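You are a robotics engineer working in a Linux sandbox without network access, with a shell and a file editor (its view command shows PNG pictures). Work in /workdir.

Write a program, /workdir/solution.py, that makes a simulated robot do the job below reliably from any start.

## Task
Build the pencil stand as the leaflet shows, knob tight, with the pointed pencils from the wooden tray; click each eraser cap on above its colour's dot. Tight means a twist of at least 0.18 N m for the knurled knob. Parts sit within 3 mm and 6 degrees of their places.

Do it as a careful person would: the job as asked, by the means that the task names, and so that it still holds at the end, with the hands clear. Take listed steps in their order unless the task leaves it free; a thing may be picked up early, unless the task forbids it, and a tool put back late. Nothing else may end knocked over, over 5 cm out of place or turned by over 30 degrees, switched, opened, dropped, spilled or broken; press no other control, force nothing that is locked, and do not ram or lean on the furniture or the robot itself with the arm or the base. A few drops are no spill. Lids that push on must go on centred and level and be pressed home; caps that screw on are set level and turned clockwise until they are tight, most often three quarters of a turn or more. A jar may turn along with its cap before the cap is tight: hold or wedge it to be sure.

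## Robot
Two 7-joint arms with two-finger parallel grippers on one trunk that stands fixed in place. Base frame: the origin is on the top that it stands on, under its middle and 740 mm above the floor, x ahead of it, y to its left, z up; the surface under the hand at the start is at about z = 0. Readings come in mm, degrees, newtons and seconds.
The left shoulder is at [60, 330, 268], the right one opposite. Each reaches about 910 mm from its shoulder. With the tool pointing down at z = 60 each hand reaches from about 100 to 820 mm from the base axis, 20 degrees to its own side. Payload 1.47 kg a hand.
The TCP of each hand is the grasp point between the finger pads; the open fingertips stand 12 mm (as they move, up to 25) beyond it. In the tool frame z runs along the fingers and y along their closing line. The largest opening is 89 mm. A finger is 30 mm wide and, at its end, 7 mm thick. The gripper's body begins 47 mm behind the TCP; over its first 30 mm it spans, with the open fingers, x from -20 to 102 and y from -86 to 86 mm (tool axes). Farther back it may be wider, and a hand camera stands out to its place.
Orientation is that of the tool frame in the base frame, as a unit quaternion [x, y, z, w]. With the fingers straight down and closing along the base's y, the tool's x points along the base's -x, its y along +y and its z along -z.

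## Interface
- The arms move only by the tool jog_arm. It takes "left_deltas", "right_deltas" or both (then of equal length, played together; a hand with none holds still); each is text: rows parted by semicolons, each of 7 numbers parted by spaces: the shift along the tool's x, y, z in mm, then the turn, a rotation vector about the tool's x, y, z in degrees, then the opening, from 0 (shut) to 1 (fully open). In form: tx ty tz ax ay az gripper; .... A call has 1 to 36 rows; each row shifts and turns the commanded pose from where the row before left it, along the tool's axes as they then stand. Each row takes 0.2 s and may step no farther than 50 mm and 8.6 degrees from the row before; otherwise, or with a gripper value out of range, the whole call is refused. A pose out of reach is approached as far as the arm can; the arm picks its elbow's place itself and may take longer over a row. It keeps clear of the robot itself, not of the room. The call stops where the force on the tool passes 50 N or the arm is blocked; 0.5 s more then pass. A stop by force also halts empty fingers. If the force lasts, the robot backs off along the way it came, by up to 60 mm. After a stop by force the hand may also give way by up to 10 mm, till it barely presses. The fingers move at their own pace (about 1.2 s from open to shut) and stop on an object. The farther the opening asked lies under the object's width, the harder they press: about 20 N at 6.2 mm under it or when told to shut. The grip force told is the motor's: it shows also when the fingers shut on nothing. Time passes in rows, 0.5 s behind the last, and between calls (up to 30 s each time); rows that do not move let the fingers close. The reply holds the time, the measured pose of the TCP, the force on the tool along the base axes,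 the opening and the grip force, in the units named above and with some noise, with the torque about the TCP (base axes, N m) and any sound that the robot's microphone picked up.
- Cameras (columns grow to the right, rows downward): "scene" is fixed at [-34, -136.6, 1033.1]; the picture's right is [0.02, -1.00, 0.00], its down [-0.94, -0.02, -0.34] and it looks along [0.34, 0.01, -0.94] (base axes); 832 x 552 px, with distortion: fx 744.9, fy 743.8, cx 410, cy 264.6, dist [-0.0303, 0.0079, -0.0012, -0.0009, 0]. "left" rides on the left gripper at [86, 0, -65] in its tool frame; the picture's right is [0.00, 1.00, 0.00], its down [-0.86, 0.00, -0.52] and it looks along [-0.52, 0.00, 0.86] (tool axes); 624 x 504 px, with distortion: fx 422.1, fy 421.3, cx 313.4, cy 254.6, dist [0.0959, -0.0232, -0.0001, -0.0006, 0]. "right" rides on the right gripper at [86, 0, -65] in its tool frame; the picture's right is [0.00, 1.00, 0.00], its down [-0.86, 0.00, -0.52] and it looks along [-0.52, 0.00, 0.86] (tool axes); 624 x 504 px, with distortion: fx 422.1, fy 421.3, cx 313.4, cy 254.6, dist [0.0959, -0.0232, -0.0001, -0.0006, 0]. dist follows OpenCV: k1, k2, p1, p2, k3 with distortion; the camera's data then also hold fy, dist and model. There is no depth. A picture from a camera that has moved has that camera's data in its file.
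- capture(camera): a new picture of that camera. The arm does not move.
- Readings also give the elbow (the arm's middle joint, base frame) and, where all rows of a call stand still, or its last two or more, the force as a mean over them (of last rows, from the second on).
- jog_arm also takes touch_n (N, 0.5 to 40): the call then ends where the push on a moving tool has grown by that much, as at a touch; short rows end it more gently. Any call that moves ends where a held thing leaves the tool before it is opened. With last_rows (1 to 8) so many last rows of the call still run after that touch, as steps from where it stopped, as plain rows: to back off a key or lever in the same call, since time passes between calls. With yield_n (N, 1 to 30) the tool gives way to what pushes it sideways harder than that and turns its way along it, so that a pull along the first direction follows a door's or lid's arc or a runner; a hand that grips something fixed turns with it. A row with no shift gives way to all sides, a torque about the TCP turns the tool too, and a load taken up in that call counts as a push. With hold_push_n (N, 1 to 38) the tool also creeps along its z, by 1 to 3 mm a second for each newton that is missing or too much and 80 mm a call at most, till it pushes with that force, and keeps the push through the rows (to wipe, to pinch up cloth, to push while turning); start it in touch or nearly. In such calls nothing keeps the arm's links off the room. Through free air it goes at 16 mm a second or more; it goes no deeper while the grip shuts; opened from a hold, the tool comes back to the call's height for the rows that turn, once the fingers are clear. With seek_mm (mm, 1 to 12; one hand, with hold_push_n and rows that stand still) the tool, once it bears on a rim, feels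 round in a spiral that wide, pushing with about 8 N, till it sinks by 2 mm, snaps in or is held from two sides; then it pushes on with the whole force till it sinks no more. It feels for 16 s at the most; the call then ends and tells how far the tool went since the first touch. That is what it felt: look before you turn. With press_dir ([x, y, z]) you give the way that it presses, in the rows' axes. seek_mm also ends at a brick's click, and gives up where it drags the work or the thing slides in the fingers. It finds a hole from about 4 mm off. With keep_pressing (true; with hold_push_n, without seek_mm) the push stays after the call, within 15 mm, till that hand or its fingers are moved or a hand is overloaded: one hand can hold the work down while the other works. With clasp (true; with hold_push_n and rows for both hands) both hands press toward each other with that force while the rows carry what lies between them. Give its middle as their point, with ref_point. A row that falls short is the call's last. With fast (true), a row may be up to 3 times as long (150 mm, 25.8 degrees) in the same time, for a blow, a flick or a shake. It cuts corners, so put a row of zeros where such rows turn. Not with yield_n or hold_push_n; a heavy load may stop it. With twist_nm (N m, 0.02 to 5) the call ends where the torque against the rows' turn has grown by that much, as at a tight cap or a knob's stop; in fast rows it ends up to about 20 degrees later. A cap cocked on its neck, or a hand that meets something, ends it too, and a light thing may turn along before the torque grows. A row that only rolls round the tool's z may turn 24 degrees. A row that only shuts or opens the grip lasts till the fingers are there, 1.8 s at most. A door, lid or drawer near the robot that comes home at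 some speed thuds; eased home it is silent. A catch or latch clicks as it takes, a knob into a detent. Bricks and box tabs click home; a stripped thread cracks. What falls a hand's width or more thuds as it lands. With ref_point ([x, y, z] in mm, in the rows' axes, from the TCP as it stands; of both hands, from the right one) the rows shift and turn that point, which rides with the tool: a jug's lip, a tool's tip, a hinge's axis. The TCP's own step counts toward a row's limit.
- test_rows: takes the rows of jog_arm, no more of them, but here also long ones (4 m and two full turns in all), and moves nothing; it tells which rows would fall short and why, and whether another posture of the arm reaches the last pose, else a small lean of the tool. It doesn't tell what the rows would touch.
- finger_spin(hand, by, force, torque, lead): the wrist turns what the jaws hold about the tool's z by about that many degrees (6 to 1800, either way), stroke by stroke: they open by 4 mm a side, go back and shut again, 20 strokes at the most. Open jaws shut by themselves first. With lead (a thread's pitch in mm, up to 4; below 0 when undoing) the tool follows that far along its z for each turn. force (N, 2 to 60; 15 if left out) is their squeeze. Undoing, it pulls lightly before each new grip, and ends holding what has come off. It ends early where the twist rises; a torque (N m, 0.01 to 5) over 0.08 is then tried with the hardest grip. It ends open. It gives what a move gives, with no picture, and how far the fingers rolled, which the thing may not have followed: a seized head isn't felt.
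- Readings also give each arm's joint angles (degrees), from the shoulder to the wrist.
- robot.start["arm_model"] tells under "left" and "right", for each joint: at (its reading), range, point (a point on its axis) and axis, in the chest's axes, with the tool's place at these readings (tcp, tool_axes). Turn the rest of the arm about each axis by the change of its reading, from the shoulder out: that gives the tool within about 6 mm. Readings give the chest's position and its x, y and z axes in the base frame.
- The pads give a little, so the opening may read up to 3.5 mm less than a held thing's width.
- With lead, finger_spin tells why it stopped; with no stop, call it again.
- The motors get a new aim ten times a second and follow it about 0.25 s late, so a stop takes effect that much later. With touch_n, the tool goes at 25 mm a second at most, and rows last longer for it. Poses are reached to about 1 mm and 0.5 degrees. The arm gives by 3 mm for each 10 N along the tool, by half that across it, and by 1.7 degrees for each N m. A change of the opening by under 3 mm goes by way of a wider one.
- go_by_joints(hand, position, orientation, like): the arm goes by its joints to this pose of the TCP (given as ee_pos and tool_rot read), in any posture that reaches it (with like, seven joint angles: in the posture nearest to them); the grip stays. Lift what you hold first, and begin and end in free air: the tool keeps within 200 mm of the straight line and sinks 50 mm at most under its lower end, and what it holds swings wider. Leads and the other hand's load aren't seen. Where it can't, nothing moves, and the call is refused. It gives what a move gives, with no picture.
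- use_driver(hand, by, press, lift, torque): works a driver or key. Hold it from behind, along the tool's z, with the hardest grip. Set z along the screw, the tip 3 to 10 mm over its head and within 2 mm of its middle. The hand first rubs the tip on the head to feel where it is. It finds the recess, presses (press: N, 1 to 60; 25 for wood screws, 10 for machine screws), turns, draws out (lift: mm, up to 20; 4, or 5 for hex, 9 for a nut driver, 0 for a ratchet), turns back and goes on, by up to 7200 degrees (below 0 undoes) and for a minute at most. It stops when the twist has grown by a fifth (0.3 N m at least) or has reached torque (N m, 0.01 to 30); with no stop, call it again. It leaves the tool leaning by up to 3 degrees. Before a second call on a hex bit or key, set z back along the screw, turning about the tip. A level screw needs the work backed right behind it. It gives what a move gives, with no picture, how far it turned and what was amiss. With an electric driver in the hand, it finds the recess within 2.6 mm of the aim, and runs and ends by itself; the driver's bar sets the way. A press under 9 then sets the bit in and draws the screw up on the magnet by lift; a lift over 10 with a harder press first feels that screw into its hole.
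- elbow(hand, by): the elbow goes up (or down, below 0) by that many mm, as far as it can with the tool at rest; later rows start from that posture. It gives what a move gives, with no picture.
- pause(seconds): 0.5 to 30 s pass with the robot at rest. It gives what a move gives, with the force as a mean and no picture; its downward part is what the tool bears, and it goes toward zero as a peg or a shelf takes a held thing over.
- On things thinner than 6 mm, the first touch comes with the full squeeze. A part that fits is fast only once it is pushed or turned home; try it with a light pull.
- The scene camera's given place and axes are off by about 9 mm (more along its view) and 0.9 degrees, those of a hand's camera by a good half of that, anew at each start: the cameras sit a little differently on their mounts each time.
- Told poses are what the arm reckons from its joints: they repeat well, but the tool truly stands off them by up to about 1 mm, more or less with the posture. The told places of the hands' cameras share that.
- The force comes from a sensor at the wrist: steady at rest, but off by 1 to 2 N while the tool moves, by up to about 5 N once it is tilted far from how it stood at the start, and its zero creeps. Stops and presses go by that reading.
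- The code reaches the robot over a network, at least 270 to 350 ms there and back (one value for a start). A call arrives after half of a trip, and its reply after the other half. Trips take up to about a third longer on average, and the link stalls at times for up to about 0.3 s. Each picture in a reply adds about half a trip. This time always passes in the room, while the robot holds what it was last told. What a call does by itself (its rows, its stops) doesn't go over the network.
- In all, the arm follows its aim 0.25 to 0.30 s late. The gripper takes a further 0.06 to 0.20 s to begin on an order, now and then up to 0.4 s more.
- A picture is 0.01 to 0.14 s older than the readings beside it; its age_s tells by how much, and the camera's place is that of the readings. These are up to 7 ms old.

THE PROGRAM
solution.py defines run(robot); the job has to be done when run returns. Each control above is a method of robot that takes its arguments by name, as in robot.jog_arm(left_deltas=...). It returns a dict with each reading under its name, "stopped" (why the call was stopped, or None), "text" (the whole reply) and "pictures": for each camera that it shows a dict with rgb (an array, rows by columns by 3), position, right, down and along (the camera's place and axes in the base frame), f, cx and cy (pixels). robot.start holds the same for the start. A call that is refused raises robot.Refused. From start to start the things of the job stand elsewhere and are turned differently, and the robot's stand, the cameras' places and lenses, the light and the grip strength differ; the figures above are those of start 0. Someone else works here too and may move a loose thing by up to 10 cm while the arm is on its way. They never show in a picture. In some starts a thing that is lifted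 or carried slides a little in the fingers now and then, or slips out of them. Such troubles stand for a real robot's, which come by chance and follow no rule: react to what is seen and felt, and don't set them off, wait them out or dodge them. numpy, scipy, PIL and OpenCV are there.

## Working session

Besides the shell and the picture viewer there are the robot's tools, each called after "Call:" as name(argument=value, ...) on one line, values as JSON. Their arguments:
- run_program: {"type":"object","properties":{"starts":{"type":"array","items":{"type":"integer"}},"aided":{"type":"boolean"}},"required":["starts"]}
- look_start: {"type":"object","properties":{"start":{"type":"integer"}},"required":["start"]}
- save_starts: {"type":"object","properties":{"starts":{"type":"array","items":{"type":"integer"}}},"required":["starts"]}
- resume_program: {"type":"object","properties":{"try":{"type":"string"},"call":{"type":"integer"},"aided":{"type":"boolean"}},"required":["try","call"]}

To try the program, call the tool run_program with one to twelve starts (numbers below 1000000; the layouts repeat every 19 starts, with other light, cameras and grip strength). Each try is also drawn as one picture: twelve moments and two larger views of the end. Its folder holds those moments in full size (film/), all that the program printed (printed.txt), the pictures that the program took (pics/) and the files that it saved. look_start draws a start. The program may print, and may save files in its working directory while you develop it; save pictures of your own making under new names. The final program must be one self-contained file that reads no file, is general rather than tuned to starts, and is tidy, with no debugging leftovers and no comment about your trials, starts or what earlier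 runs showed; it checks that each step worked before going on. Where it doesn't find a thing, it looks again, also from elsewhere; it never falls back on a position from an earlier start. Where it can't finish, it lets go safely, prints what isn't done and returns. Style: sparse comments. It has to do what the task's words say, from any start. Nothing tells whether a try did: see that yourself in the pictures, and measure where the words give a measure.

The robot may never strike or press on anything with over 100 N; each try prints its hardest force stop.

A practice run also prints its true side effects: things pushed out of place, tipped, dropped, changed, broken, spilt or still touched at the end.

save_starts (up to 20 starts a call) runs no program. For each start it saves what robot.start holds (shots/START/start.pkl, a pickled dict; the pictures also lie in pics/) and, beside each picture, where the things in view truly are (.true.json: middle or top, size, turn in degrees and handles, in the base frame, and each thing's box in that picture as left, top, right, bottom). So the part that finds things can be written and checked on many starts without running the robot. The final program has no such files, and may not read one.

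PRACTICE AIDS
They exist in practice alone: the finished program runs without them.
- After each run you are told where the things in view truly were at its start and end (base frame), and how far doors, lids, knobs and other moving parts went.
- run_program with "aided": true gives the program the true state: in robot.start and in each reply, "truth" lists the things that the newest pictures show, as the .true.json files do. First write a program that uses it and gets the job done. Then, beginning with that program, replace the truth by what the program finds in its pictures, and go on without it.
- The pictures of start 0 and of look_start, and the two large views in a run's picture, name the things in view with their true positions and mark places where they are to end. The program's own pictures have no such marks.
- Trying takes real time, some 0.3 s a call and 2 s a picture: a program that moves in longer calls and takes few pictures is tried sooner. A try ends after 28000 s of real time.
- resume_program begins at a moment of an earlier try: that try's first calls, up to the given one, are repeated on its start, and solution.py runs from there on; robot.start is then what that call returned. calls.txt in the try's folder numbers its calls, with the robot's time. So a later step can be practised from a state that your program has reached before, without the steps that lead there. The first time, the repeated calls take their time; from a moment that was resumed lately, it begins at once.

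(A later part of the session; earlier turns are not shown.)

```bash
cd /workdir && cat src/e_parts.py
```

```text
# ---------------------------------------------------------------- the kit

BASE_TOP, STUD_TOP, DOT_CIRCLE, HOLE_CIRCLE = 14.1, 124.0, 65.7, 44.2
SIXTHS = np.arange(6) * 60.0
DOTS = Shape(lines=[ring(7.65, BASE_TOP, DOT_CIRCLE * towards(a)) for a in SIXTHS])


def hexagon(across, z):
    return ring(across / np.sqrt(3), z, count=6, first=30)


def disc(plate, top, hole):
    holes = [ring(hole, plate, HOLE_CIRCLE * towards(a)) for a in SIXTHS]
    return Shape([lathe((56.2, 0), (56.2, plate)), lathe((17, plate), (17, top))], [*holes, hexagon(21.1, top)])


def tube(top):
    return Shape([lathe((15.3, 0), (15.3, top))], [ring(12.8, top)])


class Kind:
    """A kind of part, whose frame stands under its middle.

    It looks the same after a turn by period (0 if round), is gripped where it is width wide, between the heights
    of band, and can lie tilted and rolled as falls lists.
    """

    def __init__(self, name, shape, tone, period, width, band, falls=(), leans=(0, -20, 20)):
        self.name, self.shape, self.tone = name, shape, tone
        self.period, self.width, self.band, self.falls, self.leans = period, width, band, falls, leans
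        self.radius, self.height = np.hypot(*shape.vertices[:, :2].T).max(), shape.vertices[:, 2].max()

    def middle(self, pose):
        return pose(UP * self.height / 2)

    def spheres(self):
        if self.radius > 50:
            return np.c_[ring(45, 7, count=16), np.full(16, 11)]
        count = int(np.ceil(self.height / 2 / self.radius))
        return np.array([(0, 0, (k + 0.5) * self.height / count, 1.25 * self.radius) for k in range(count)])

    def rest(self, axes):
        """The pose in which it touches the table with its middle over the origin."""
        return Pose(at_height(-axes[:, 2] * self.height / 2, -(self.shape.vertices @ axes[2]).min()), axes)

    def rests(self, fallen):
        if not fallen:
            return [Pose.upright(np.zeros(3), yaw) for yaw in np.linspace(0, self.period, 13)[:12 if self.period else 1]]
        return [self.rest(turned(UP * way) @ turned(vec(0, tilt, 0)) @ turned(UP * roll))
                for tilt, roll in self.falls for way in range(0, 360, 15)]


KNOB_SHAPE = Shape([lathe((15.6, 0), (15.6, 15.8)), lathe((3, 16), (3, 25))], [ring(2.6, 25), ring(14.8, 16)])
SIGN_SHAPE = Shape([lathe((9, 0), (9, 12.5)), block(18.8, 2.2, 13.3, 38.8)])
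CAP_SHAPE = Shape([np.vstack([lathe((6, 0), (6.3, 13.7)), ring(1, 0) * vec(6.4, 1.2, 0) + 26 * UP])])
SOCKET = Kind("socket disc", disc(13.7, 28, 8), "walnut", 60, 34, (16, 28), leans=(-35,))
SPACER = Kind("brass spacer", tube(26), "brass", 0, 30.6, (15, 26), [(90, 0)], (0, -25))
GUIDE = Kind("guide disc", disc(11.8, 26, 4.75), "beech", 60, 34, (14, 26))
COLLAR = Kind("top collar", tube(20), "black", 0, 30.6, (4, 20), [(90, 0)])
KNOB = Kind("knob", KNOB_SHAPE, "brass", 0, 31.5, (3, 16), [(90, 0), (144.5, 0)])
SIGN = Kind("sign", SIGN_SHAPE, "white", 180, 4.4, (17, 39), [(104.5, 90)])
CAPS = [Kind(f"{colour} cap", CAP_SHAPE, colour, 180, 12.5, (2.5, 14), [(90, 0), (90, 55), (90, 90), (90, 125)])
        for colour in COLOURS]
PENCIL = Kind("pencil", Shape([lathe((0.3, 0), (3.85, 23), (3.85, 168), (3.4, 190))]), "yellow", 0, 7.4, (174, 190))
ERASER = Shape([lathe((3.1, -6), (3.1, 0))], [ring(3, 0)])
PARTS = [SOCKET, SPACER, GUIDE, COLLAR, KNOB, SIGN, *CAPS]
TRAY_TOP, TRAY_HALF, BOARD_HALF = 35.0, vec(75, 139.5, 17.5), vec(112, 18, 5)
TRAY = Shape([block(*TRAY_HALF[:2], 0, 35)], [block(*TRAY_HALF[:2] - 5, 35, 35)[:4]])
BOARD = Shape([block(*BOARD_HALF[:2], 0, 10)])


@lru_cache(None)
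def patches(view):
    """For each kind, where its colour fills a patch of about its size."""
    (places, pixels), found = view.level(13.0, 2.0), {}
    for kind in PARTS:
        fill, radius = view.from_above(kind.tone, pixels), 10 if kind is SIGN else kind.radius
        sides = [int(side / 4) * 2 + 1 for side in (1.5 * radius, 2 * radius + 18, 2 * radius + 38)]
        inner, near, far = [cv2.boxFilter(fill, -1, (side, side), normalize=False) for side in sides]
        contrast = cv2.GaussianBlur(inner / sides[0] ** 2 - (far - near) / (sides[2] ** 2 - sides[1] ** 2), (0, 0), radius / 6)
        peaks = (contrast > 0.25) & (contrast == cv2.dilate(contrast, np.ones((sides[1],) * 2)))
        found[kind] = places[peaks].astype(float)
    return found


def colouring(views, kind, pose):
    """How well the kind's colour fills its outline and ends there, from 0 to 1."""
    rates = []
    for view in views:
        inner, outer = [view.at(view.mask(kind.tone), kind.shape.cover(view, pose, inset)) for inset in (1.5, -3)]
        if len(inner) and len(outer):
            rates.append(min(inner.mean() / 0.5, 1) * (1 - 0.7 * outer.mean()))
    return np.mean(rates) if rates else 0.0


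def match(views, kind, p, radius, levels, fallen):
    """The score and the pose of the part near p, standing or fallen on one of the levels."""
    poses = [Pose(at_height(p, z)) * rest for z in levels for rest in kind.rests(fallen)]
    for score, pose in search(views, kind.shape, poses, radius)[:1] if poses and views else ():
        return score * colouring(views, kind, pose) * (0.9 if fallen else 1) * (1.35 if kind is SIGN else 1), pose
    return 0.0, None


def best_views(views, kind, p, most=3):
    outline = p + np.vstack([ring(min(kind.radius, 40), 0, count=6), vec(0, 0, kind.height - p[2])])
    return sorted((view for view in views if view.shows(outline).all()), key=lambda view: -view.scale(p))[:most]


def find_board(views):
    for view in views:
        places, pixels = view.level(10.0, 2.0)
        wood = cv2.morphologyEx(np.uint8(view.from_above("beech", pixels) > 0.5), cv2.MORPH_CLOSE, np.ones((3, 3)))
        _, labels = cv2.connectedComponents(wood)
        for label in np.flatnonzero(np.bincount(labels.ravel())[1:] > 900) + 1:
            centre, sides, angle = cv2.minAreaRect(places[labels == label][:, :2].copy())
            if 140 < max(sides) < 245 and 28 < min(sides) < 52:
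                pose = Pose.upright(at_height(centre, 0), angle + 90 * (sides[0] < sides[1]))
                near = [view for view in views if view.shows(pose.p)]
                for score, pose in search(near, BOARD, [pose], 240 - max(sides))[:1] if near else ():
                    if score > 0.45:
                        return fit(near, BOARD, pose, (3, 3, 0, 0, 0, 2))[0]
    return None


def find_pencils(view, z=TRAY_TOP):
    """The pencils that lie level at about height z, each as its pose and whether it is pointed."""
    places, pixels = view.level(z, 1.0)
    yellow = view.from_above("yellow", pixels)
    hue, saturation, _ = view.hsv()
    reddish = saturation * (np.abs(wrap(hue - 10)) < 21) * (saturation > 0.15)
    lines = cv2.HoughLinesP(np.uint8(yellow > 0.5), 1, np.pi / 360, 70, minLineLength=100, maxLineGap=5)
    points, found, tried = places[yellow > 0.5].astype(float), [], []
    for a, b in [] if lines is None else places[lines[:, 0, 1::2], lines[:, 0, ::2]].astype(float):
        middle, way = (a + b) / 2, unit(b - a)
        if any(np.linalg.norm(np.cross(middle - p, along)) < 6 and np.linalg.norm(middle - p) < 90 for p, along in tried):
            continue
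        for _ in range(3):
            near = points[(np.abs((points - middle) @ np.cross(UP, way)) < 6.5) & (np.abs((points - middle) @ way) < 70)]
            middle, way = near.mean(0), np.linalg.eigh(np.cov(near.T))[1][:, 2]
        tried.append((middle, way))
        steps = np.arange(-150, 150.1, 0.5)
        strip = middle + steps[:, None, None] * way + vec(-2, -1, 0, 1, 2)[:, None] * np.cross(UP, way)
        body = cv2.blur(view.at(view.mask("yellow"), view.project(strip)).mean(1), (1, 7)).ravel() > 0.3
        outside = steps[~body]
        ends = outside[outside < 0].max(initial=-999), outside[outside > 0].min(initial=999)
        if not 135 < ends[1] - ends[0] < 178 or not view.shows(middle + np.add(ends, (-21, 21))[:, None] * way).all():
            continue
        red = view.at(reddish, view.project(strip[:, 1:4])).mean(1)
        wood = [np.interp(end + sign * np.arange(3, 11), steps, red).mean()
                - np.interp(end + sign * np.arange(16, 21), steps, red).mean() for end, sign in zip(ends, (-1, 1))]
        pointed = ends[1] - ends[0] < 156 and max(wood) > 0.1
        up = 1 if wood[0] > wood[1] else -1
        tip = middle + (np.mean(ends) - up * 95.5) * way
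        found.append((Pose(tip, np.stack([UP, np.cross(up * way, UP), up * way], 1)), pointed, ends[1] - ends[0], wood))
    return found


def find_base(view):
    """The base's pose, its x axis through the blue dot, and each colour's bearing from that."""
    dots = [(p, colour) for colour in COLOURS for p in view.blobs(view.mask(colour), BASE_TOP, 90, 330)]
    best = None
    for a, _ in dots:
        for b, _ in dots:
            if abs(np.linalg.norm(b - a) - DOT_CIRCLE) > 6:
                continue
            middle = a + turned(UP * 60) @ (b - a)
            yaw = bearing(a - middle)
            places = middle + DOT_CIRCLE * towards(yaw + SIXTHS)
            hits = {colour: k for p, colour in dots for k in range(6) if np.linalg.norm(places[k] - p) < 8}
            if len(set(hits.values())) == len(hits) >= 5 and (best is None or len(hits) > len(best[2])):
                best = middle, yaw, hits
    if best is None:
        return None
    middle, yaw, hits = best
    for colour in set(COLOURS) - set(hits):
        hits[colour] = (set(range(6)) - set(hits.values())).pop()
    pose = Pose.upright(at_height(middle, 0), yaw + 60 * hits["blue"])
    pose, support = fit([view], DOTS, pose, (10, 10, 10, 0, 0, 5))
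    return (pose, {colour: 60.0 * (k - hits["blue"]) % 360 for colour, k in hits.items()}) if support > 0.45 else None


LEAFLET_WIDTH, LEAFLET_HEIGHT, LEAFLET_SLOPE = 423.0, 308.0, 57.0


def find_leaflet(views, base):
    """The pose of the lower edge of the leaflet, which stands behind the base."""
    rise = vec(np.cos(np.radians(LEAFLET_SLOPE)), 0, np.sin(np.radians(LEAFLET_SLOPE)))
    across, half = vec(0, 1, 0), LEAFLET_WIDTH / 2
    rim = [(y * across, rise) for y in np.linspace(10 - half, half - 10, 20)]
    rim += [(s * half * across + t * rise, -s * across) for s in (-1, 1) for t in np.linspace(15, 280, 10)]
    local = np.array([[p + 7 * inward, p - 7 * inward] for p, inward in rim])
    places, yaws = base.p + grid(np.arange(130, 330, 7), np.arange(-170, 110, 9), 0).T, np.arange(-18, 19, 2.0)
    scores = np.zeros((len(yaws), len(places)))
    for view in views:
        for score, yaw in zip(scores, yaws) if np.linalg.norm(view.tool.p[:2] - places.mean(0)[:2]) < 450 else ():
            pixels = view.project(places[:, None, None] + local @ turned(UP * yaw).T)
            shown = ((pixels >= 0) & (pixels < view.size)).all((-1, -2))
            light = np.log(view.at(view.smooth()[..., 2], pixels) + 10)
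            score += (np.clip(light[..., 0] - light[..., 1], -0.3, 0.3) * shown * (light[..., 0] > 4.3)).sum(1)
    turn, place = np.unravel_index(scores.argmax(), scores.shape)
    return Pose.upright(at_height(places[place], 0), yaws[turn]) if scores.max() > 5 else None
```

```bash
cd /workdir && cat src/g_cell.py
```

```text
# ---------------------------------------------------------------- the work cell

class Cell:
    """Both hands, the room and what the cameras have shown of it."""

    def __init__(self, robot):
        self.robot, self.room = robot, Room()
        self.left, self.right = Hand(robot, "left", self.room), Hand(robot, "right", self.room)
        self.left.other, self.right.other = self.right, self.left
        self.hands = [self.left, self.right]
        self.room.put("mast", (5, 0), 75, 140)
        self.room.put("pole", (-30, 0), 45, 1100)
        self.room.put_box("scene camera", Pose(robot.start["pictures"]["scene"]["position"]), vec(20, 20, 20))
        self.room.put_box("unseen", Pose((400, 0, 0)), vec(600, 2000, 125))
        self.room.put_box("leaflet", Pose((900, 0, 0)), vec(330, 2000, 270))
        for hand in self.hands:
            self.room.put(hand.side, hand.chain.shoulder, 62, 330)
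            hand.parking = self.parking_for(hand)
        self.spots = grid(np.arange(0, 701, 35), np.arange(-805, 850, 35), 13).T
        self.seen = np.zeros(len(self.spots))
        self.views, self.visited = [], set()
        self.base = self.bearings = self.board = self.tray = self.notch = None
        self.places, self.stale, self.refuted, self.taken = {}, {}, [], []

    def parking_for(self, hand):
        """A posture with the arm swung outward as far as the room allows."""
        best = -np.inf, None
        for azimuth, radius in grid((100, 80, 60, 40), (400, 480, 330)).T:
            outward = np.sign(hand.chain.shoulder[1]) * np.linspace(30, azimuth, 20)
            q, _ = hand.chain.solve(Pose(at_height(hand.chain.shoulder, 400) + radius * towards(outward), tool_axes(outward)))
            clear = self.room.distance(np.concatenate(hand.chain.bodies(q, FULL_GAP), 1), [hand.side, "leaflet"]).min()
            best = max(best, (min(clear, 40) + azimuth / 3, q[-1]), key=lambda entry: entry[0])
        return best[1]

    def use(self, hand):
        """Gets the other hand out of the way, unless it holds a part."""
        if not hand.other.holding:
            self.park(hand.other)
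        return hand

    def nearest(self, p):
        return min(self.hands, key=lambda hand: abs(np.linalg.norm((hand.chain.shoulder - p)[:2]) - 250))

    def base_for(self, hand):
        return hand.base or self.base

    def park(self, hand):
        if not hand.parked:
            hand.go(hand.chain.pose(hand.parking)[0], hand.parking)
            hand.parked = True

    def covered(self, tools, spots):
        """Which spots each of the tool poses would show."""
        eyes = tools.p + tools.axes @ CAMERA_PLACE
        local = (spots - eyes[:, None]) @ (tools.axes @ CAMERA_AXES)
        across, down = np.abs(local[..., 0] / local[..., 2]), local[..., 1] / local[..., 2]
        shown = (local[..., 2] > 0) & (np.abs(down) < 0.52) & (across < np.where(down < 0.17, 0.65, 0.3))
        shown &= np.linalg.norm(local, axis=2) < 600
        screens = [(Pose((x, y, 0)), vec(radius + 8, radius + 8, top + 15))
                   for name, (x, y, radius, top) in self.room.cylinders.items() if name in ("left", "right", "mast", "discs")]
        for pose, half in screens + [self.room.boxes["leaflet"]] * (self.base is not None):
            shown &= ~crosses_box(pose.inverse()(eyes)[:, None], pose.inverse()(spots), np.zeros(3), half)
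        return shown

    def survey(self, wanted, times=1, most=8, least=1, until=None):
        """Takes pictures from above till the wanted spots have been seen so many times."""
        azimuth, radius, turn, lean = grid(np.arange(-90, 120, 18), (300, 400, 480), (0, -90, 90, -150, 150), (10, 31, 48))
        options = {}
        for hand in self.hands:
            outward = azimuth * np.sign(hand.chain.shoulder[1])
            tools = Pose(at_height(hand.chain.shoulder, 345) + radius[:, None] * towards(outward), tool_axes(outward + turn, lean))
            q, ease, clear = hand.postures(tools, gap=FULL_GAP)
            options[hand] = tools, q, self.covered(tools, self.spots) & ((ease > 5) & (clear > 22))[:, None]
        for _ in range(most):
            need = wanted * (self.seen < times)
            gains = {hand: (shown @ need.astype(float)) * (1 - np.abs(q - hand.q).max(1) / 900) * (0.6 if hand.parked else 1)
                     for hand, (_, q, shown) in options.items()}
            for hand, k in self.visited:
                gains[hand][k] = 0
            hand = max(self.hands, key=lambda hand: gains[hand].max())
            k = gains[hand].argmax()
            if gains[hand][k] < least:
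                break
            tool, q, shown = (value[k] for value in options[hand])
            self.visited.add((hand, k))
            try:
                self.use(hand).go(tool, q)
            except Blocked:
                continue
            hand.set_fingers(FULL_GAP)
            self.views.append(hand.look())
            self.seen += shown
            if until and until(self.views[-1]):
                return True
        return False

    def viewpoint(self, hand, target, distance, pitch, heading=None, unlike=(), period=360):
        """A reachable, clear pose from which the hand's camera sees the target, near to the wishes."""
        headings, pitches, distances = grid(np.arange(0, 360, 15), pitch + vec(0, -14, 14), distance * vec(1, 1.3))
        tools = viewpoints(target, distances, headings, pitches)
        q, ease, clear = hand.postures(tools, load=hand.load())
        cost = np.abs(q - hand.q).max(1) / 6 if heading is None else np.abs(wrap(headings - heading)) / 2
        cost += np.abs(pitches - pitch) + 100 * (distances / distance - 1) - np.minimum(ease, 15) - np.minimum(clear, 25)
        for tool in unlike:
            cost += np.maximum(70 - np.abs(wrap(headings - bearing(tool.axes[:, 1]) - 90, period)), 0)
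        cost += hand.dislike(tools) * 2
        cost[~self.covered(tools, target[None])[:, 0]] += 150
        cost[(ease < 0) | (clear < 8)] = np.inf
        k = cost.argmin()
        if not np.isfinite(cost[k]):
            raise Blocked(f"the {hand.side} camera can't be aimed at {np.round(target)}")
        return tools[k], q[k]

    def look_at(self, hand, target, distance, pitch, **wishes):
        for _ in range(3):
            with suppress(Blocked):
                self.use(hand).go(*self.viewpoint(hand, target, distance, pitch, **wishes))
                return hand.look()
        raise Blocked(f"the {hand.side} camera doesn't get to see {np.round(target)}")

    def find_stand(self):
        def shows_base(view):
            self.base, self.bearings = find_base(view) or (None, None)
            return self.base

        middle = (np.abs(self.spots[:, 0] - 300) < 160) & (np.abs(self.spots[:, 1]) < 450)
        searches = (middle, 1), (middle, 2), (np.ones(len(middle), bool), 3)
        if not any(self.survey(wanted, times, until=shows_base) for wanted, times in searches):
            raise Trouble("the base wasn't found")

    def kit_spots(self, beyond=0):
        aside = self.spots[:, 1] - self.base.p[1]
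        behind = (self.spots[:, 0] > self.base.p[0] + 290) & (np.abs(aside + 30) < 170)
        tray = (aside < -230) & (np.abs(self.spots[:, 0] - 300) > 190 + beyond)
        return (aside > -440 - beyond) & (aside < 480 + beyond) & ~behind & ~tray

    def furnish(self):
        """Puts the leaflet, the stand and the neighbouring benches into the room."""
        leaflet = find_leaflet(self.views, self.base)
        margin = 50 if not leaflet else 2 if self.left.base or self.right.base else 12
        slope = (leaflet or Pose(self.base.p + vec(230, -30, 0))) * Pose((0, 0, 0), turned(vec(0, -LEAFLET_SLOPE, 0)))
        half = vec(LEAFLET_HEIGHT / 2, LEAFLET_WIDTH / 2, 90)
        self.room.put_box("leaflet", slope * Pose(half * (1, 0, -1)), half + margin)
        for side, near in ((1, 560), (-1, 680)):
            y = self.base.p[1] + side * (near + 400)
            self.room.put_box(f"bench {side}", Pose((450, y, 0)), vec(300, 400, 130))
            self.room.put_box(f"easel {side}", Pose((760, y + side * 60, 0)), vec(220, 400, 270))
        self.room.put("base", self.base.p, 77, BASE_TOP)
        self.room.put("post", self.base.p, 12, STUD_TOP)
        self.room.put_box("unseen", Pose((400, 0, 0)), vec(600, 2000, 42))

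    def calibrate(self, hand):
        """Finds how the hand's camera sits on its mount, from the base's dots seen from all round."""
        outward, views, dots = bearing(self.base.p - hand.chain.shoulder), [], []
        for turn, pitch, distance in ((-140, 31, 235), (-70, 3, 250), (0, 50, 240), (70, 24, 300), (140, 38, 235)):
            with suppress(Blocked):
                views.append(self.look_at(hand, self.base.p + 15 * UP, distance, pitch, heading=outward + turn))
        for view in views:
            for colour, angle in self.bearings.items():
                place = self.base(DOT_CIRCLE * towards(angle) + BASE_TOP * UP)
                dots += [(view, angle, view.project(p)) for p in view.blobs(view.mask(colour), BASE_TOP, 110, 300)
                         if np.linalg.norm(p - place) < 35]
        self.views += views
        if len(dots) < 12:
            return

        def placed(x):
            hand.mount = x[:7].copy()
            return self.base.nudged(vec(x[7], x[8], -self.base.p[2], 0, 0, x[9]))

        def residuals(x):
            base = placed(x)
            misses = [view.project(base(DOT_CIRCLE * towards(angle) + BASE_TOP * UP)) - pixel for view, angle, pixel in dots]
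            return np.r_[np.concatenate(misses), x[:7] / MOUNT_SPREAD]

        rough = placed(least_squares(residuals, np.zeros(10), loss="soft_l1").x)
        base, support = fit(views, DOTS, rough, (10, 10, 0, 0, 0, 3), mount=True)
        note("calibrated", hand.side, hand.mount, base.p, base.yaw, support)
        if support > 0.4:
            self.base = hand.base = base

    def explore(self):
        self.find_stand()
        for least in (12, 8):
            self.survey(self.kit_spots(), most=4, least=least)
            self.furnish()
        for hand in sorted(self.hands, key=lambda hand: hand.parked):
            self.calibrate(hand)
        self.furnish()
        self.board = find_board(self.views)
        if self.board:
            self.room.put_box("board", self.board.raised(5), BOARD_HALF)
            for k in range(6):
                self.room.put(f"peg {k}", self.board(vec(36.3 * (k - 2.5), 0, 0)), 2.8, 18)
        self.find_tray()
        for kind in PARTS:
            self.spot(kind, 0.45)

    def spot_tray(self, view):
        """Finds the tray by the row of pencils in it."""
        pencils = [pose for pose, *_ in find_pencils(view)] if view.mask("yellow").sum() > 1500 else []
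        rows = [[other for other in pencils if other.axes[:, 2] @ pose.axes[:, 2] > 0.99] for pose in pencils]
        row = max(rows, key=len, default=[])
        if len(row) < 3:
            return False
        middle = np.median([PENCIL.middle(pose) for pose in row], 0)
        middle = Pose.upright(at_height(middle, 0), bearing(np.median([pose.axes[:, 2] for pose in row], 0)))
        near = [view for view in self.views if view.shows(middle(block(60, 60, 0, 35))).all()][-3:] or [view]
        score, pose = search(near, TRAY, [middle * Pose((0, y, 0)) for y in np.arange(-96, 97, 16)], 8)[0]
        note("tray", len(row), len(near), score, pose.p, pose.yaw)
        if score > 0.3:
            self.tray = fit(near, TRAY, pose, (3, 3, 0, 0, 0, 2))[0]
            self.room.put_box("tray", self.tray.raised(TRAY_TOP / 2), TRAY_HALF)
            self.room.put_box("pencils", self.tray.raised(TRAY_TOP), vec(97, 117, 4))
        return score > 0.3

    def find_tray(self):
        beside = np.linalg.norm((self.spots - self.base.p - vec(-30, -260, 0))[:, :2], axis=1) < 190
        if not (any(self.spot_tray(view) for view in self.views[::-1]) or self.survey(beside, np.inf, 5, until=self.spot_tray)
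                or self.survey(self.kit_spots(120), 3, 16, until=self.spot_tray)):
            raise Trouble("the tray wasn't found")
        with suppress(Blocked):
            self.views.append(self.look_at(self.nearest(self.tray.p), self.tray.p + TRAY_TOP * UP, 370, 14))
            self.spot_tray(self.views[-1])

    def levels(self, p):
        """The heights on which a small part near p may rest."""
        levels = [0.0]
        if self.board and (np.abs(self.board.inverse()(p)) < BOARD_HALF + 10)[:2].all():
            levels.append(10.0)
        if np.linalg.norm((p - self.base.p)[:2]) < 85:
            levels.append(BASE_TOP)
        return levels

    def put(self, kind, pose):
        self.places[kind] = pose
        if kind.radius > 50:
            self.room.put(kind.name, pose.p, kind.radius, pose.p[2] + 14)
            self.room.put(kind.name + " hub", pose.p, 17, pose.p[2] + kind.height)
        elif kind is SIGN or pose.tilt > 20:
            self.room.put_box(kind.name, pose * Pose(UP * kind.height / 2), np.ptp(kind.shape.vertices, axis=0) / 2)
        else:
            self.room.put(kind.name, pose.p, kind.radius, pose.p[2] + kind.height)

    def remove(self, kind):
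        self.places.pop(kind, None)
        self.room.drop(kind.name)
        self.room.drop(kind.name + " hub")

    def recognise(self, views, kind, p, radius, fallen, doubt=0.0):
        """As match, but none where the other brass part fits better by more than the doubt."""
        score, pose = match(views, kind, p, radius, self.levels(p) if kind.radius < 50 else [0.0], fallen)
        rival = {SPACER: KNOB, KNOB: SPACER}.get(kind)
        if rival and score > 0.3:
            lead = max(match(views, rival, p, radius, self.levels(p), way)[0] for way in {False, fallen}) - score
            if lead > 0:
                return (score - 0.2, pose) if lead < doubt else (0.0, None)
        return score, pose

    def spot(self, kind, least, newest=None):
        """Looks for the part in the pictures that still hold for it."""
        views, spots = self.views[self.stale.get(kind, 0):], []
        if kind is PENCIL:
            return self.spot_pencil([newest] if newest else views[::-1])
        free = ["unseen", "base", "discs", "board", "bench 1", "bench -1", *[f"peg {k}" for k in range(6)]]
        free += [part.name + end for part in PARTS for end in ("", " hub")]
        for p in [p for view in ([newest] if newest else views) for p in patches(view)[kind]]:
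            wrong = sum(part is kind and np.linalg.norm((p - place)[:2]) < 20 for part, place in self.refuted)
            if (wrong < 2 and all(np.linalg.norm(p - known) > 9 for known in spots) and -40 < p[0] < 760
                    and abs(p[1] - self.base.p[1]) < 620 and self.room.distance(np.r_[p, 0][None], free) > -4):
                spots.append(p)
        best = 0.0, None
        for fallen in (False, True):
            for p in spots if best[0] < 0.65 else ():
                near = best_views(views, kind, p)
                score, pose = self.recognise(near, kind, p, 10, fallen, 0.12)
                score *= (0.9 if len(near) < 2 else 1) * (0.7 if p[1] - self.base.p[1] > 470 else 1)
                best = (score, pose) if score > best[0] else best
        note("spot", kind.name, len(spots), best[0], best[1] and (kind.middle(best[1]), best[1].tilt))
        if best[0] > least:
            self.put(kind, best[1])
        return best[0] > least

    def pointed_pencils(self, view):
        """Those that lie in the tray or on the table."""
        def over_tray(pose):
            return (np.abs(self.tray.inverse()(PENCIL.middle(pose))) < TRAY_HALF)[:2].all()

        return [pose for z in (TRAY_TOP, PENCIL.radius) for pose, pointed, *_ in find_pencils(view, z)
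                if pointed and over_tray(pose) == (z == TRAY_TOP)]

    def spot_pencil(self, views):
        for view in views:
            for pose in self.pointed_pencils(view) if view.mask("yellow").sum() > 600 else ():
                if all(np.linalg.norm(PENCIL.middle(pose) - p) > 12 or self.views.index(view) >= when for p, when in self.taken):
                    self.put(PENCIL, pose)
                    return True
        return False

    def lose(self, kind, p):
        """Forgets where the part was, and all pictures of it so far."""
        self.remove(kind)
        self.stale[kind] = len(self.views)
        self.refuted.append((kind, p))
        self.seen[:] = 0
        self.visited.clear()

    def locate(self, kind):
        """The part's pose; if that isn't known it is looked for, first near its last place."""
        if kind not in self.places:
            self.spot(kind, 0.45)
        likely = [p for part, p in self.refuted if part is kind][-1:]
        if kind is PENCIL:
            likely.insert(0, self.tray.p)
        searches = [(np.linalg.norm((self.spots - p)[:, :2], axis=1) < 170, np.inf, 3, 0.55) for p in likely]
        searches += [(self.kit_spots(), 1, 8, 0.55), (self.kit_spots(120), 2, 12, 0.45), (self.kit_spots(250), 4, 16, 0.42)]
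        for wanted, times, most, least in searches:
            if kind not in self.places:
                self.survey(wanted, times, most, until=lambda view: self.spot(kind, least, view)) or self.spot(kind, least - 0.1)
        if kind not in self.places:
            raise Trouble(f"the {kind.name} wasn't found")
        return self.places[kind]
```

```bash
cd /workdir && cat src/h_grip.py
```

```text
# ---------------------------------------------------------------- taking parts

HOVER = 58.0


def grasps(kind, pose, floor):
    """Tool poses for gripping the part, how wide it is there, and a cost for each pose."""
    low, high = kind.band
    point = pose(UP * (low + high) / 2)
    if pose.tilt < 20:
        width, depth = kind.width, (high - low) / 2
        turn, lean, aside, shy = grid(np.arange(0, 360, 180 if kind is SIGN else 15), kind.leans, (0, -7, 7), (0, 0.45))
        heading, cost = pose.yaw + turn, np.abs(lean - kind.leans[0]) / 2
        if kind in CAPS:
            cost += np.abs(wrap(turn - 90, 180)) / 15
    elif kind is PENCIL and point[2] < 20:
        point, width, depth = kind.middle(pose), kind.width, 2.5
        turn, lean, aside, shy = grid((0, 180), 0, 0, 0)
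        heading, cost = bearing(pose.axes[:, 2]) + turn, 0 * lean
    else:
        width, depth = 2 * kind.radius, min(point[2] - floor - 1.5, 7)
        turn, lean, aside, shy = grid((0, 180), (-35, -25, -12, 0, 12, 25, 35, 45, 55), (0, -4, 4), (0,))
        heading, cost = bearing(pose.axes[:, 2]) + turn, 0 * lean
    sin, cos, depth = np.abs(np.sin(np.radians(lean))), np.cos(np.radians(lean)), depth * (1 - shy)
    inward = np.clip(0.45 * depth / (sin + 1e-6), 4.5, 15) + aside
    beyond = (depth - inward * sin) / cos
    local = np.c_[(inward - 15) * np.where(lean < 0, -1, 1), 0 * lean, fingertip(width) - beyond]
    tools = Pose(point, tool_axes(heading, lean)) * Pose(-local)
    good = (inward > 4) & (beyond > 0.5)
    return tools[good], width, (cost + np.abs(aside) + 25 * shy)[good]


class Seat:
    """A place on the stand, with the turns that a part may have there; it enters from that far above.

    If square, the tool's axis must be the part's.
    """

    def __init__(self, cell, place, spins, entry, skip=(), costs=0.0, square=False):
        self.cell, self.place, self.spins, self.square = cell, place, np.array(spins, float), square
        self.costs, self.rise = costs + 0 * self.spins, entry + 26
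        self.skip, self.floor = ["unseen", "base", "discs", *skip], None

    def poses(self, hand):
        return self.cell.base_for(hand) * Pose.upright(np.tile(self.place, (len(self.spins), 1)), self.spins), self.costs


class Clearing:
    """Free places on the table where a part may rest with these axes, turned any way."""

    square, rise, skip, floor = False, HOVER, ["unseen"], 0.0

    def __init__(self, cell, kind, axes):
        rest = kind.rest(axes)
        x, y, yaw = grid(np.arange(170, 500, 25), cell.base.p[1] + np.arange(-200, 330, 25), np.arange(0, 360, 30))
        poses = Pose.upright(np.c_[x, y, 0 * x], yaw) * rest
        points = poses.p[:, None] + poses.axes[:, None, :, 2] * np.linspace(0, kind.height, 9)[:, None]
        skip = ["unseen", kind.name, kind.name + " hub"]
        free = cell.room.distance(points @ np.diag((1, 1, 0, 0))[:3], skip, floor=0) - kind.radius
        costs = np.maximum(70 - free, 0) / 2 + np.hypot(x - 330, y) / 25
        best = [k for k in np.argsort(costs)[:96] if free[k] > 3]
        self.goals, self.costs = poses[best], costs[best]

    def poses(self, hand):
        inward = unit(at_height(hand.chain.shoulder, 0) - self.goals.p)
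        return self.goals, self.costs - 8 * (self.goals.axes[:, :, 2] * inward).sum(1)


class Notch:
    """The place in the tray from which the last pencil was taken."""

    square, rise, skip, floor = False, HOVER, ["unseen", "pencils"], 0.0

    def __init__(self, cell):
        self.pencil = cell.notch

    def poses(self, hand):
        if not self.pencil:
            return None, np.zeros(0)
        both = Pose([(0, 0, 0), PENCIL.height * UP], turned([(0, 0, 0), (180, 0, 0)]))
        return self.pencil * both, vec(0, 3)


class Plan:
    """How a hand takes a part, and the seat and the pose in which it is to end."""

    def __init__(self, cost, hand, tool, width, opening, seat, goal):
        self.cost, self.hand, self.tool, self.width, self.opening = cost, hand, tool, width, opening
        self.seat, self.goal = seat, goal


class Picker(Cell):
    """Finds, takes and puts down parts."""

    def rate(self, hand, tools, rise, **options):
        """A cost for the hand's standing at each pose and that far above it; infinite where it can't."""
        _, first, same = np.unique(np.round(np.c_[tools.p, 50 * tools.axes.reshape(-1, 9)]), axis=0,
                                   return_index=True, return_inverse=True)
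        q, ease, clear = hand.postures(tools[first], **options)
        good = (ease > 0) & (clear > 0)
        if good.any():
            above, reached = hand.chain.solve(tools[first][good].raised(rise), q[good])
            ease[good] = np.where(reached, np.minimum(ease[good], hand.chain.ease(above)), -99)
        cost = np.maximum(20 - ease, 0) / 2 + 2 * np.maximum(6 - clear, 0) ** 1.5 + np.maximum(15 - clear, 0) / 3
        cost += np.abs(q[:, 6]) / 60 + np.abs(q[:, 4]) / 15 + hand.dislike(tools[first])
        return np.where((ease > 0) & (clear > 0), cost, np.inf)[same.ravel()]

    def choose(self, kind, pose, seat, hands):
        floor = max((z for z in self.levels(pose.p) if z < kind.middle(pose)[2]), default=0.0)
        tools, width, costs = grasps(kind, pose, floor)
        if not len(costs) or (kind is PENCIL and kind.middle(pose)[2] < 20 and isinstance(seat, Seat)):
            return None
        if seat.square:
            grips = pose.inverse() * tools
            costs[(grips.tilt < 179) | (np.hypot(*grips.p[:, :2].T) > 0.5)] = np.inf
        best = None
        for hand in hands:
            options = dict(skip=[kind.name, kind.name + " hub", "unseen", "pencils"], floor=floor)
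            rates = [self.rate(hand, tools, HOVER, gap=width + spare, **options) + extra for spare, extra in ((15, 0), (7, 6))]
            picks = costs + np.min(rates, 0)
            order = [k for k in np.argsort(picks)[:60] if np.isfinite(picks[k])]
            goals, extra = seat.poses(hand)
            if not order or not len(extra):
                continue
            i, j = grid(order, range(len(extra))).astype(int)
            ends = goals[j] * (pose.inverse() * tools[i])
            options = dict(skip=[*seat.skip, kind.name, kind.name + " hub"], floor=seat.floor)
            total = picks[i] + extra[j] + self.rate(hand, ends, seat.rise, gap=width + 8, **options) + 4 * hand.parked
            k = total.argmin()
            if total[k] < (best.cost if best else np.inf):
                opening = width + (15 if rates[0][i[k]] <= rates[1][i[k]] else 7)
                best = Plan(total[k], hand, tools[i[k]], width, opening, seat, goals[j[k]])
        return best

    def plan(self, kind, pose, seat, hands):
        """A way to the seat, else to a place from which the part may be taken better."""
        plan = self.choose(kind, pose, seat, hands) or self.choose(kind, pose, seat, self.hands)
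        if kind is PENCIL:
            plan = plan or self.choose(kind, pose, Notch(self), self.hands)
        else:
            for axes in (np.eye(3), pose.axes):
                plan = plan or self.choose(kind, pose, Clearing(self, kind, axes), self.hands)
        note("plan", plan and (plan.hand.side, type(plan.seat).__name__, round(plan.cost, 1)))
        return plan

    def sight(self, views, kind, near):
        """The part's pose if the pictures show it near the expected one, standing or fallen."""
        middle, fallen = kind.middle(near), near.tilt > 20
        if kind is PENCIL:
            return next((pose for pose in self.pointed_pencils(views[-1]) if np.linalg.norm(kind.middle(pose) - middle) < 14), None)
        score, pose = self.recognise(views, kind, middle, 14, fallen)
        if score < 0.75 or fallen:
            other = self.recognise(views, kind, middle, 14, not fallen)
            score, pose = other if other[0] > score + 0.12 * (len(views) < 2) else (score, pose)
        note("sight", kind.name, len(views), score, pose and (pose.p, pose.tilt))
        return pose if score > 0.42 else None

    def refine(self, views, kind, pose):
        spin = 8 if kind.period or pose.tilt > 20 else 0
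        rise = 0 if kind is PENCIL and pose.p[2] < 20 else 0.4 * len(views) ** 2
        pose, support = fit(views, kind.shape, pose, (3, 3, rise, 0, 0, spin), reaches=(6, 3, 2))
        note("refined", kind.name, kind.middle(pose), pose.yaw, pose.tilt, support); truth("", kind, pose)
        return pose if support > 0.3 else None

    def inspect(self, kind, pose, plan):
        """Looks at the part closely, from another side than that of the planned grip."""
        middle = kind.middle(pose)
        hand = plan.hand if plan else self.nearest(middle)
        distance, pitch, period = (260, 14, 180) if kind is PENCIL else (170 + 1.5 * kind.radius, 42, 360)
        self.use(hand).set_fingers(FULL_GAP)
        self.views.append(self.look_at(hand, middle, distance, pitch, unlike=[plan.tool] if plan else [], period=period))
        seen = self.sight(self.views[-1:], kind, pose)
        return seen and (self.refine(self.views[-1:], kind, seen) or seen)

    def approach(self, kind, seat):
        """Brings a hand over the part, looking at it from two sides; gives the plan and the part's pose."""
        for _ in range(8):
            pose = self.locate(kind)
            seen = self.inspect(kind, pose, self.choose(kind, pose, seat, self.hands))
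            if seen:
                self.put(kind, seen)
                plan = self.plan(kind, seen, seat, [self.views[-1].hand])
                if not plan:
                    raise Trouble(f"no hand can take the {kind.name}")
                self.use(plan.hand).set_fingers(plan.opening)
                plan.hand.go(plan.tool.raised(HOVER))
                self.views.append(plan.hand.look())
                again = kind.falls and self.sight(self.views[-2:], kind, seen)
                if again and abs(again.tilt - seen.tilt) > 20:
                    self.put(kind, again)
                    continue
                exact = self.refine(self.views[-2:], kind, seen)
                if exact and np.linalg.norm(exact.p - seen.p) < 5:
                    self.put(kind, exact)
                    plan.tool = exact * seen.inverse() * plan.tool
                    return plan, exact
            self.lose(kind, kind.middle(pose))
            self.stale[kind] -= 1
        raise Trouble(f"the {kind.name} wasn't found again")

    def grip(self, plan, kind, pose):
        """Goes down from above the part and closes on it; tells whether the hand holds it."""
        hand = plan.hand
        clear = max(kind.height if pose.tilt < 20 else 0, 12) + 4
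        flat = kind is PENCIL and pose.p[2] < 20
        arrived = hand.slide(plan.tool.raised(clear)) and hand.slide(plan.tool.raised(-4 * flat), step=3, touch_n=5 - 2 * flat)
        if arrived or (flat and np.linalg.norm(hand.now.p - plan.tool.p) < 3):
            hand.set_fingers(0)
            note("gripped", hand.gap, plan.width, hand.now.p - plan.tool.p)
            if -min(4, plan.width / 2) < hand.gap - plan.width < 2:
                hand.holding, hand.grip_gap, hand.lay = kind, hand.gap, pose.axes
                hand.held = Pose((hand.now.inverse() * pose).p * (1, 0, 1), (plan.tool.inverse() * pose).axes)
                self.remove(kind)
                if kind is PENCIL:
                    self.taken.append((kind.middle(pose), len(self.views)))
                    if not flat and abs(pose.axes[:, 2] @ self.tray.axes[:, 1]) < 0.02:
                        self.notch = pose
                return True
            hand.set_fingers(plan.opening)
        hand.setbacks.append(plan.tool)
        hand.slide(plan.tool.raised(HOVER))
        return False

    def steady(self, view):
        """Whether the picture shows the held part where it was in the fingers."""
        hand, kind = view.hand, view.hand.holding
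        if kind is PENCIL:
            truth("held", kind, hand.part(), hand)
            return True
        part, vertices = hand.part(), kind.shape.vertices
        pose, support = fit([view], kind.shape, part, (3, 1, 3, 1, 4, 1 if kind.period else 0),
                            reaches=(10, 5, 2.5, 2), frame=hand.now.axes)
        shifts = np.linalg.norm(view.project(pose(vertices)) - view.project(part(vertices)), axis=1)
        shift = np.mean(shifts / [view.scale(p) for p in part(vertices)])
        held = hand.now.inverse() * pose
        note("in hand", held.p - hand.held.p, rotvec_of(held.axes @ hand.held.axes.T), "shift", shift, "support", support, hand.gap)
        truth("held", kind, hand.part(), hand)
        return shift < 2 and support > 0.3

    def take(self, kind, seat):
        """Takes the part in a grip that suits the seat, and gives the plan for that."""
        for _ in range(7):
            try:
                plan, pose = self.approach(kind, seat)
            except Blocked:
                continue
            if self.grip(plan, kind, pose):
                plan.hand.slide(plan.tool.raised(HOVER))
                if self.steady(plan.hand.look()) and plan.seat is seat:
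                    return plan
                self.put_down(plan.hand, None if plan.seat is seat else plan.goal)
        raise Trouble(f"the {kind.name} couldn't be gripped")

    def put_down(self, hand, goal=None):
        """Sets the held part down, at a free place unless one is given."""
        kind = hand.holding
        if goal is None:
            for place in [Notch(self)] * (kind is PENCIL) + [Clearing(self, kind, hand.lay)]:
                goals, costs = place.poses(hand)
                if len(costs):
                    costs += self.rate(hand, goals * hand.held.inverse(), HOVER, gap=hand.gap + 8, skip=place.skip, floor=-2)
                if np.isfinite(costs).any():
                    goal = goals[costs.argmin()]
                    break
            else:
                raise Trouble(f"there is no room to put the {kind.name} down")
        tool = goal * hand.held.inverse()
        note("PUT DOWN", kind.middle(goal), goal.tilt)
        hand.go(tool.raised(HOVER))
        hand.slide(tool.raised(-1 if kind is PENCIL else -3), step=3, touch_n=3)
        self.release(hand, HOVER)
        self.stale[kind] = len(self.views)
        self.put(kind, goal)

    def release(self, hand, rise):
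        hand.holding = None
        hand.set_fingers(hand.gap + 8)
        hand.slide(hand.aim.raised(rise))
```

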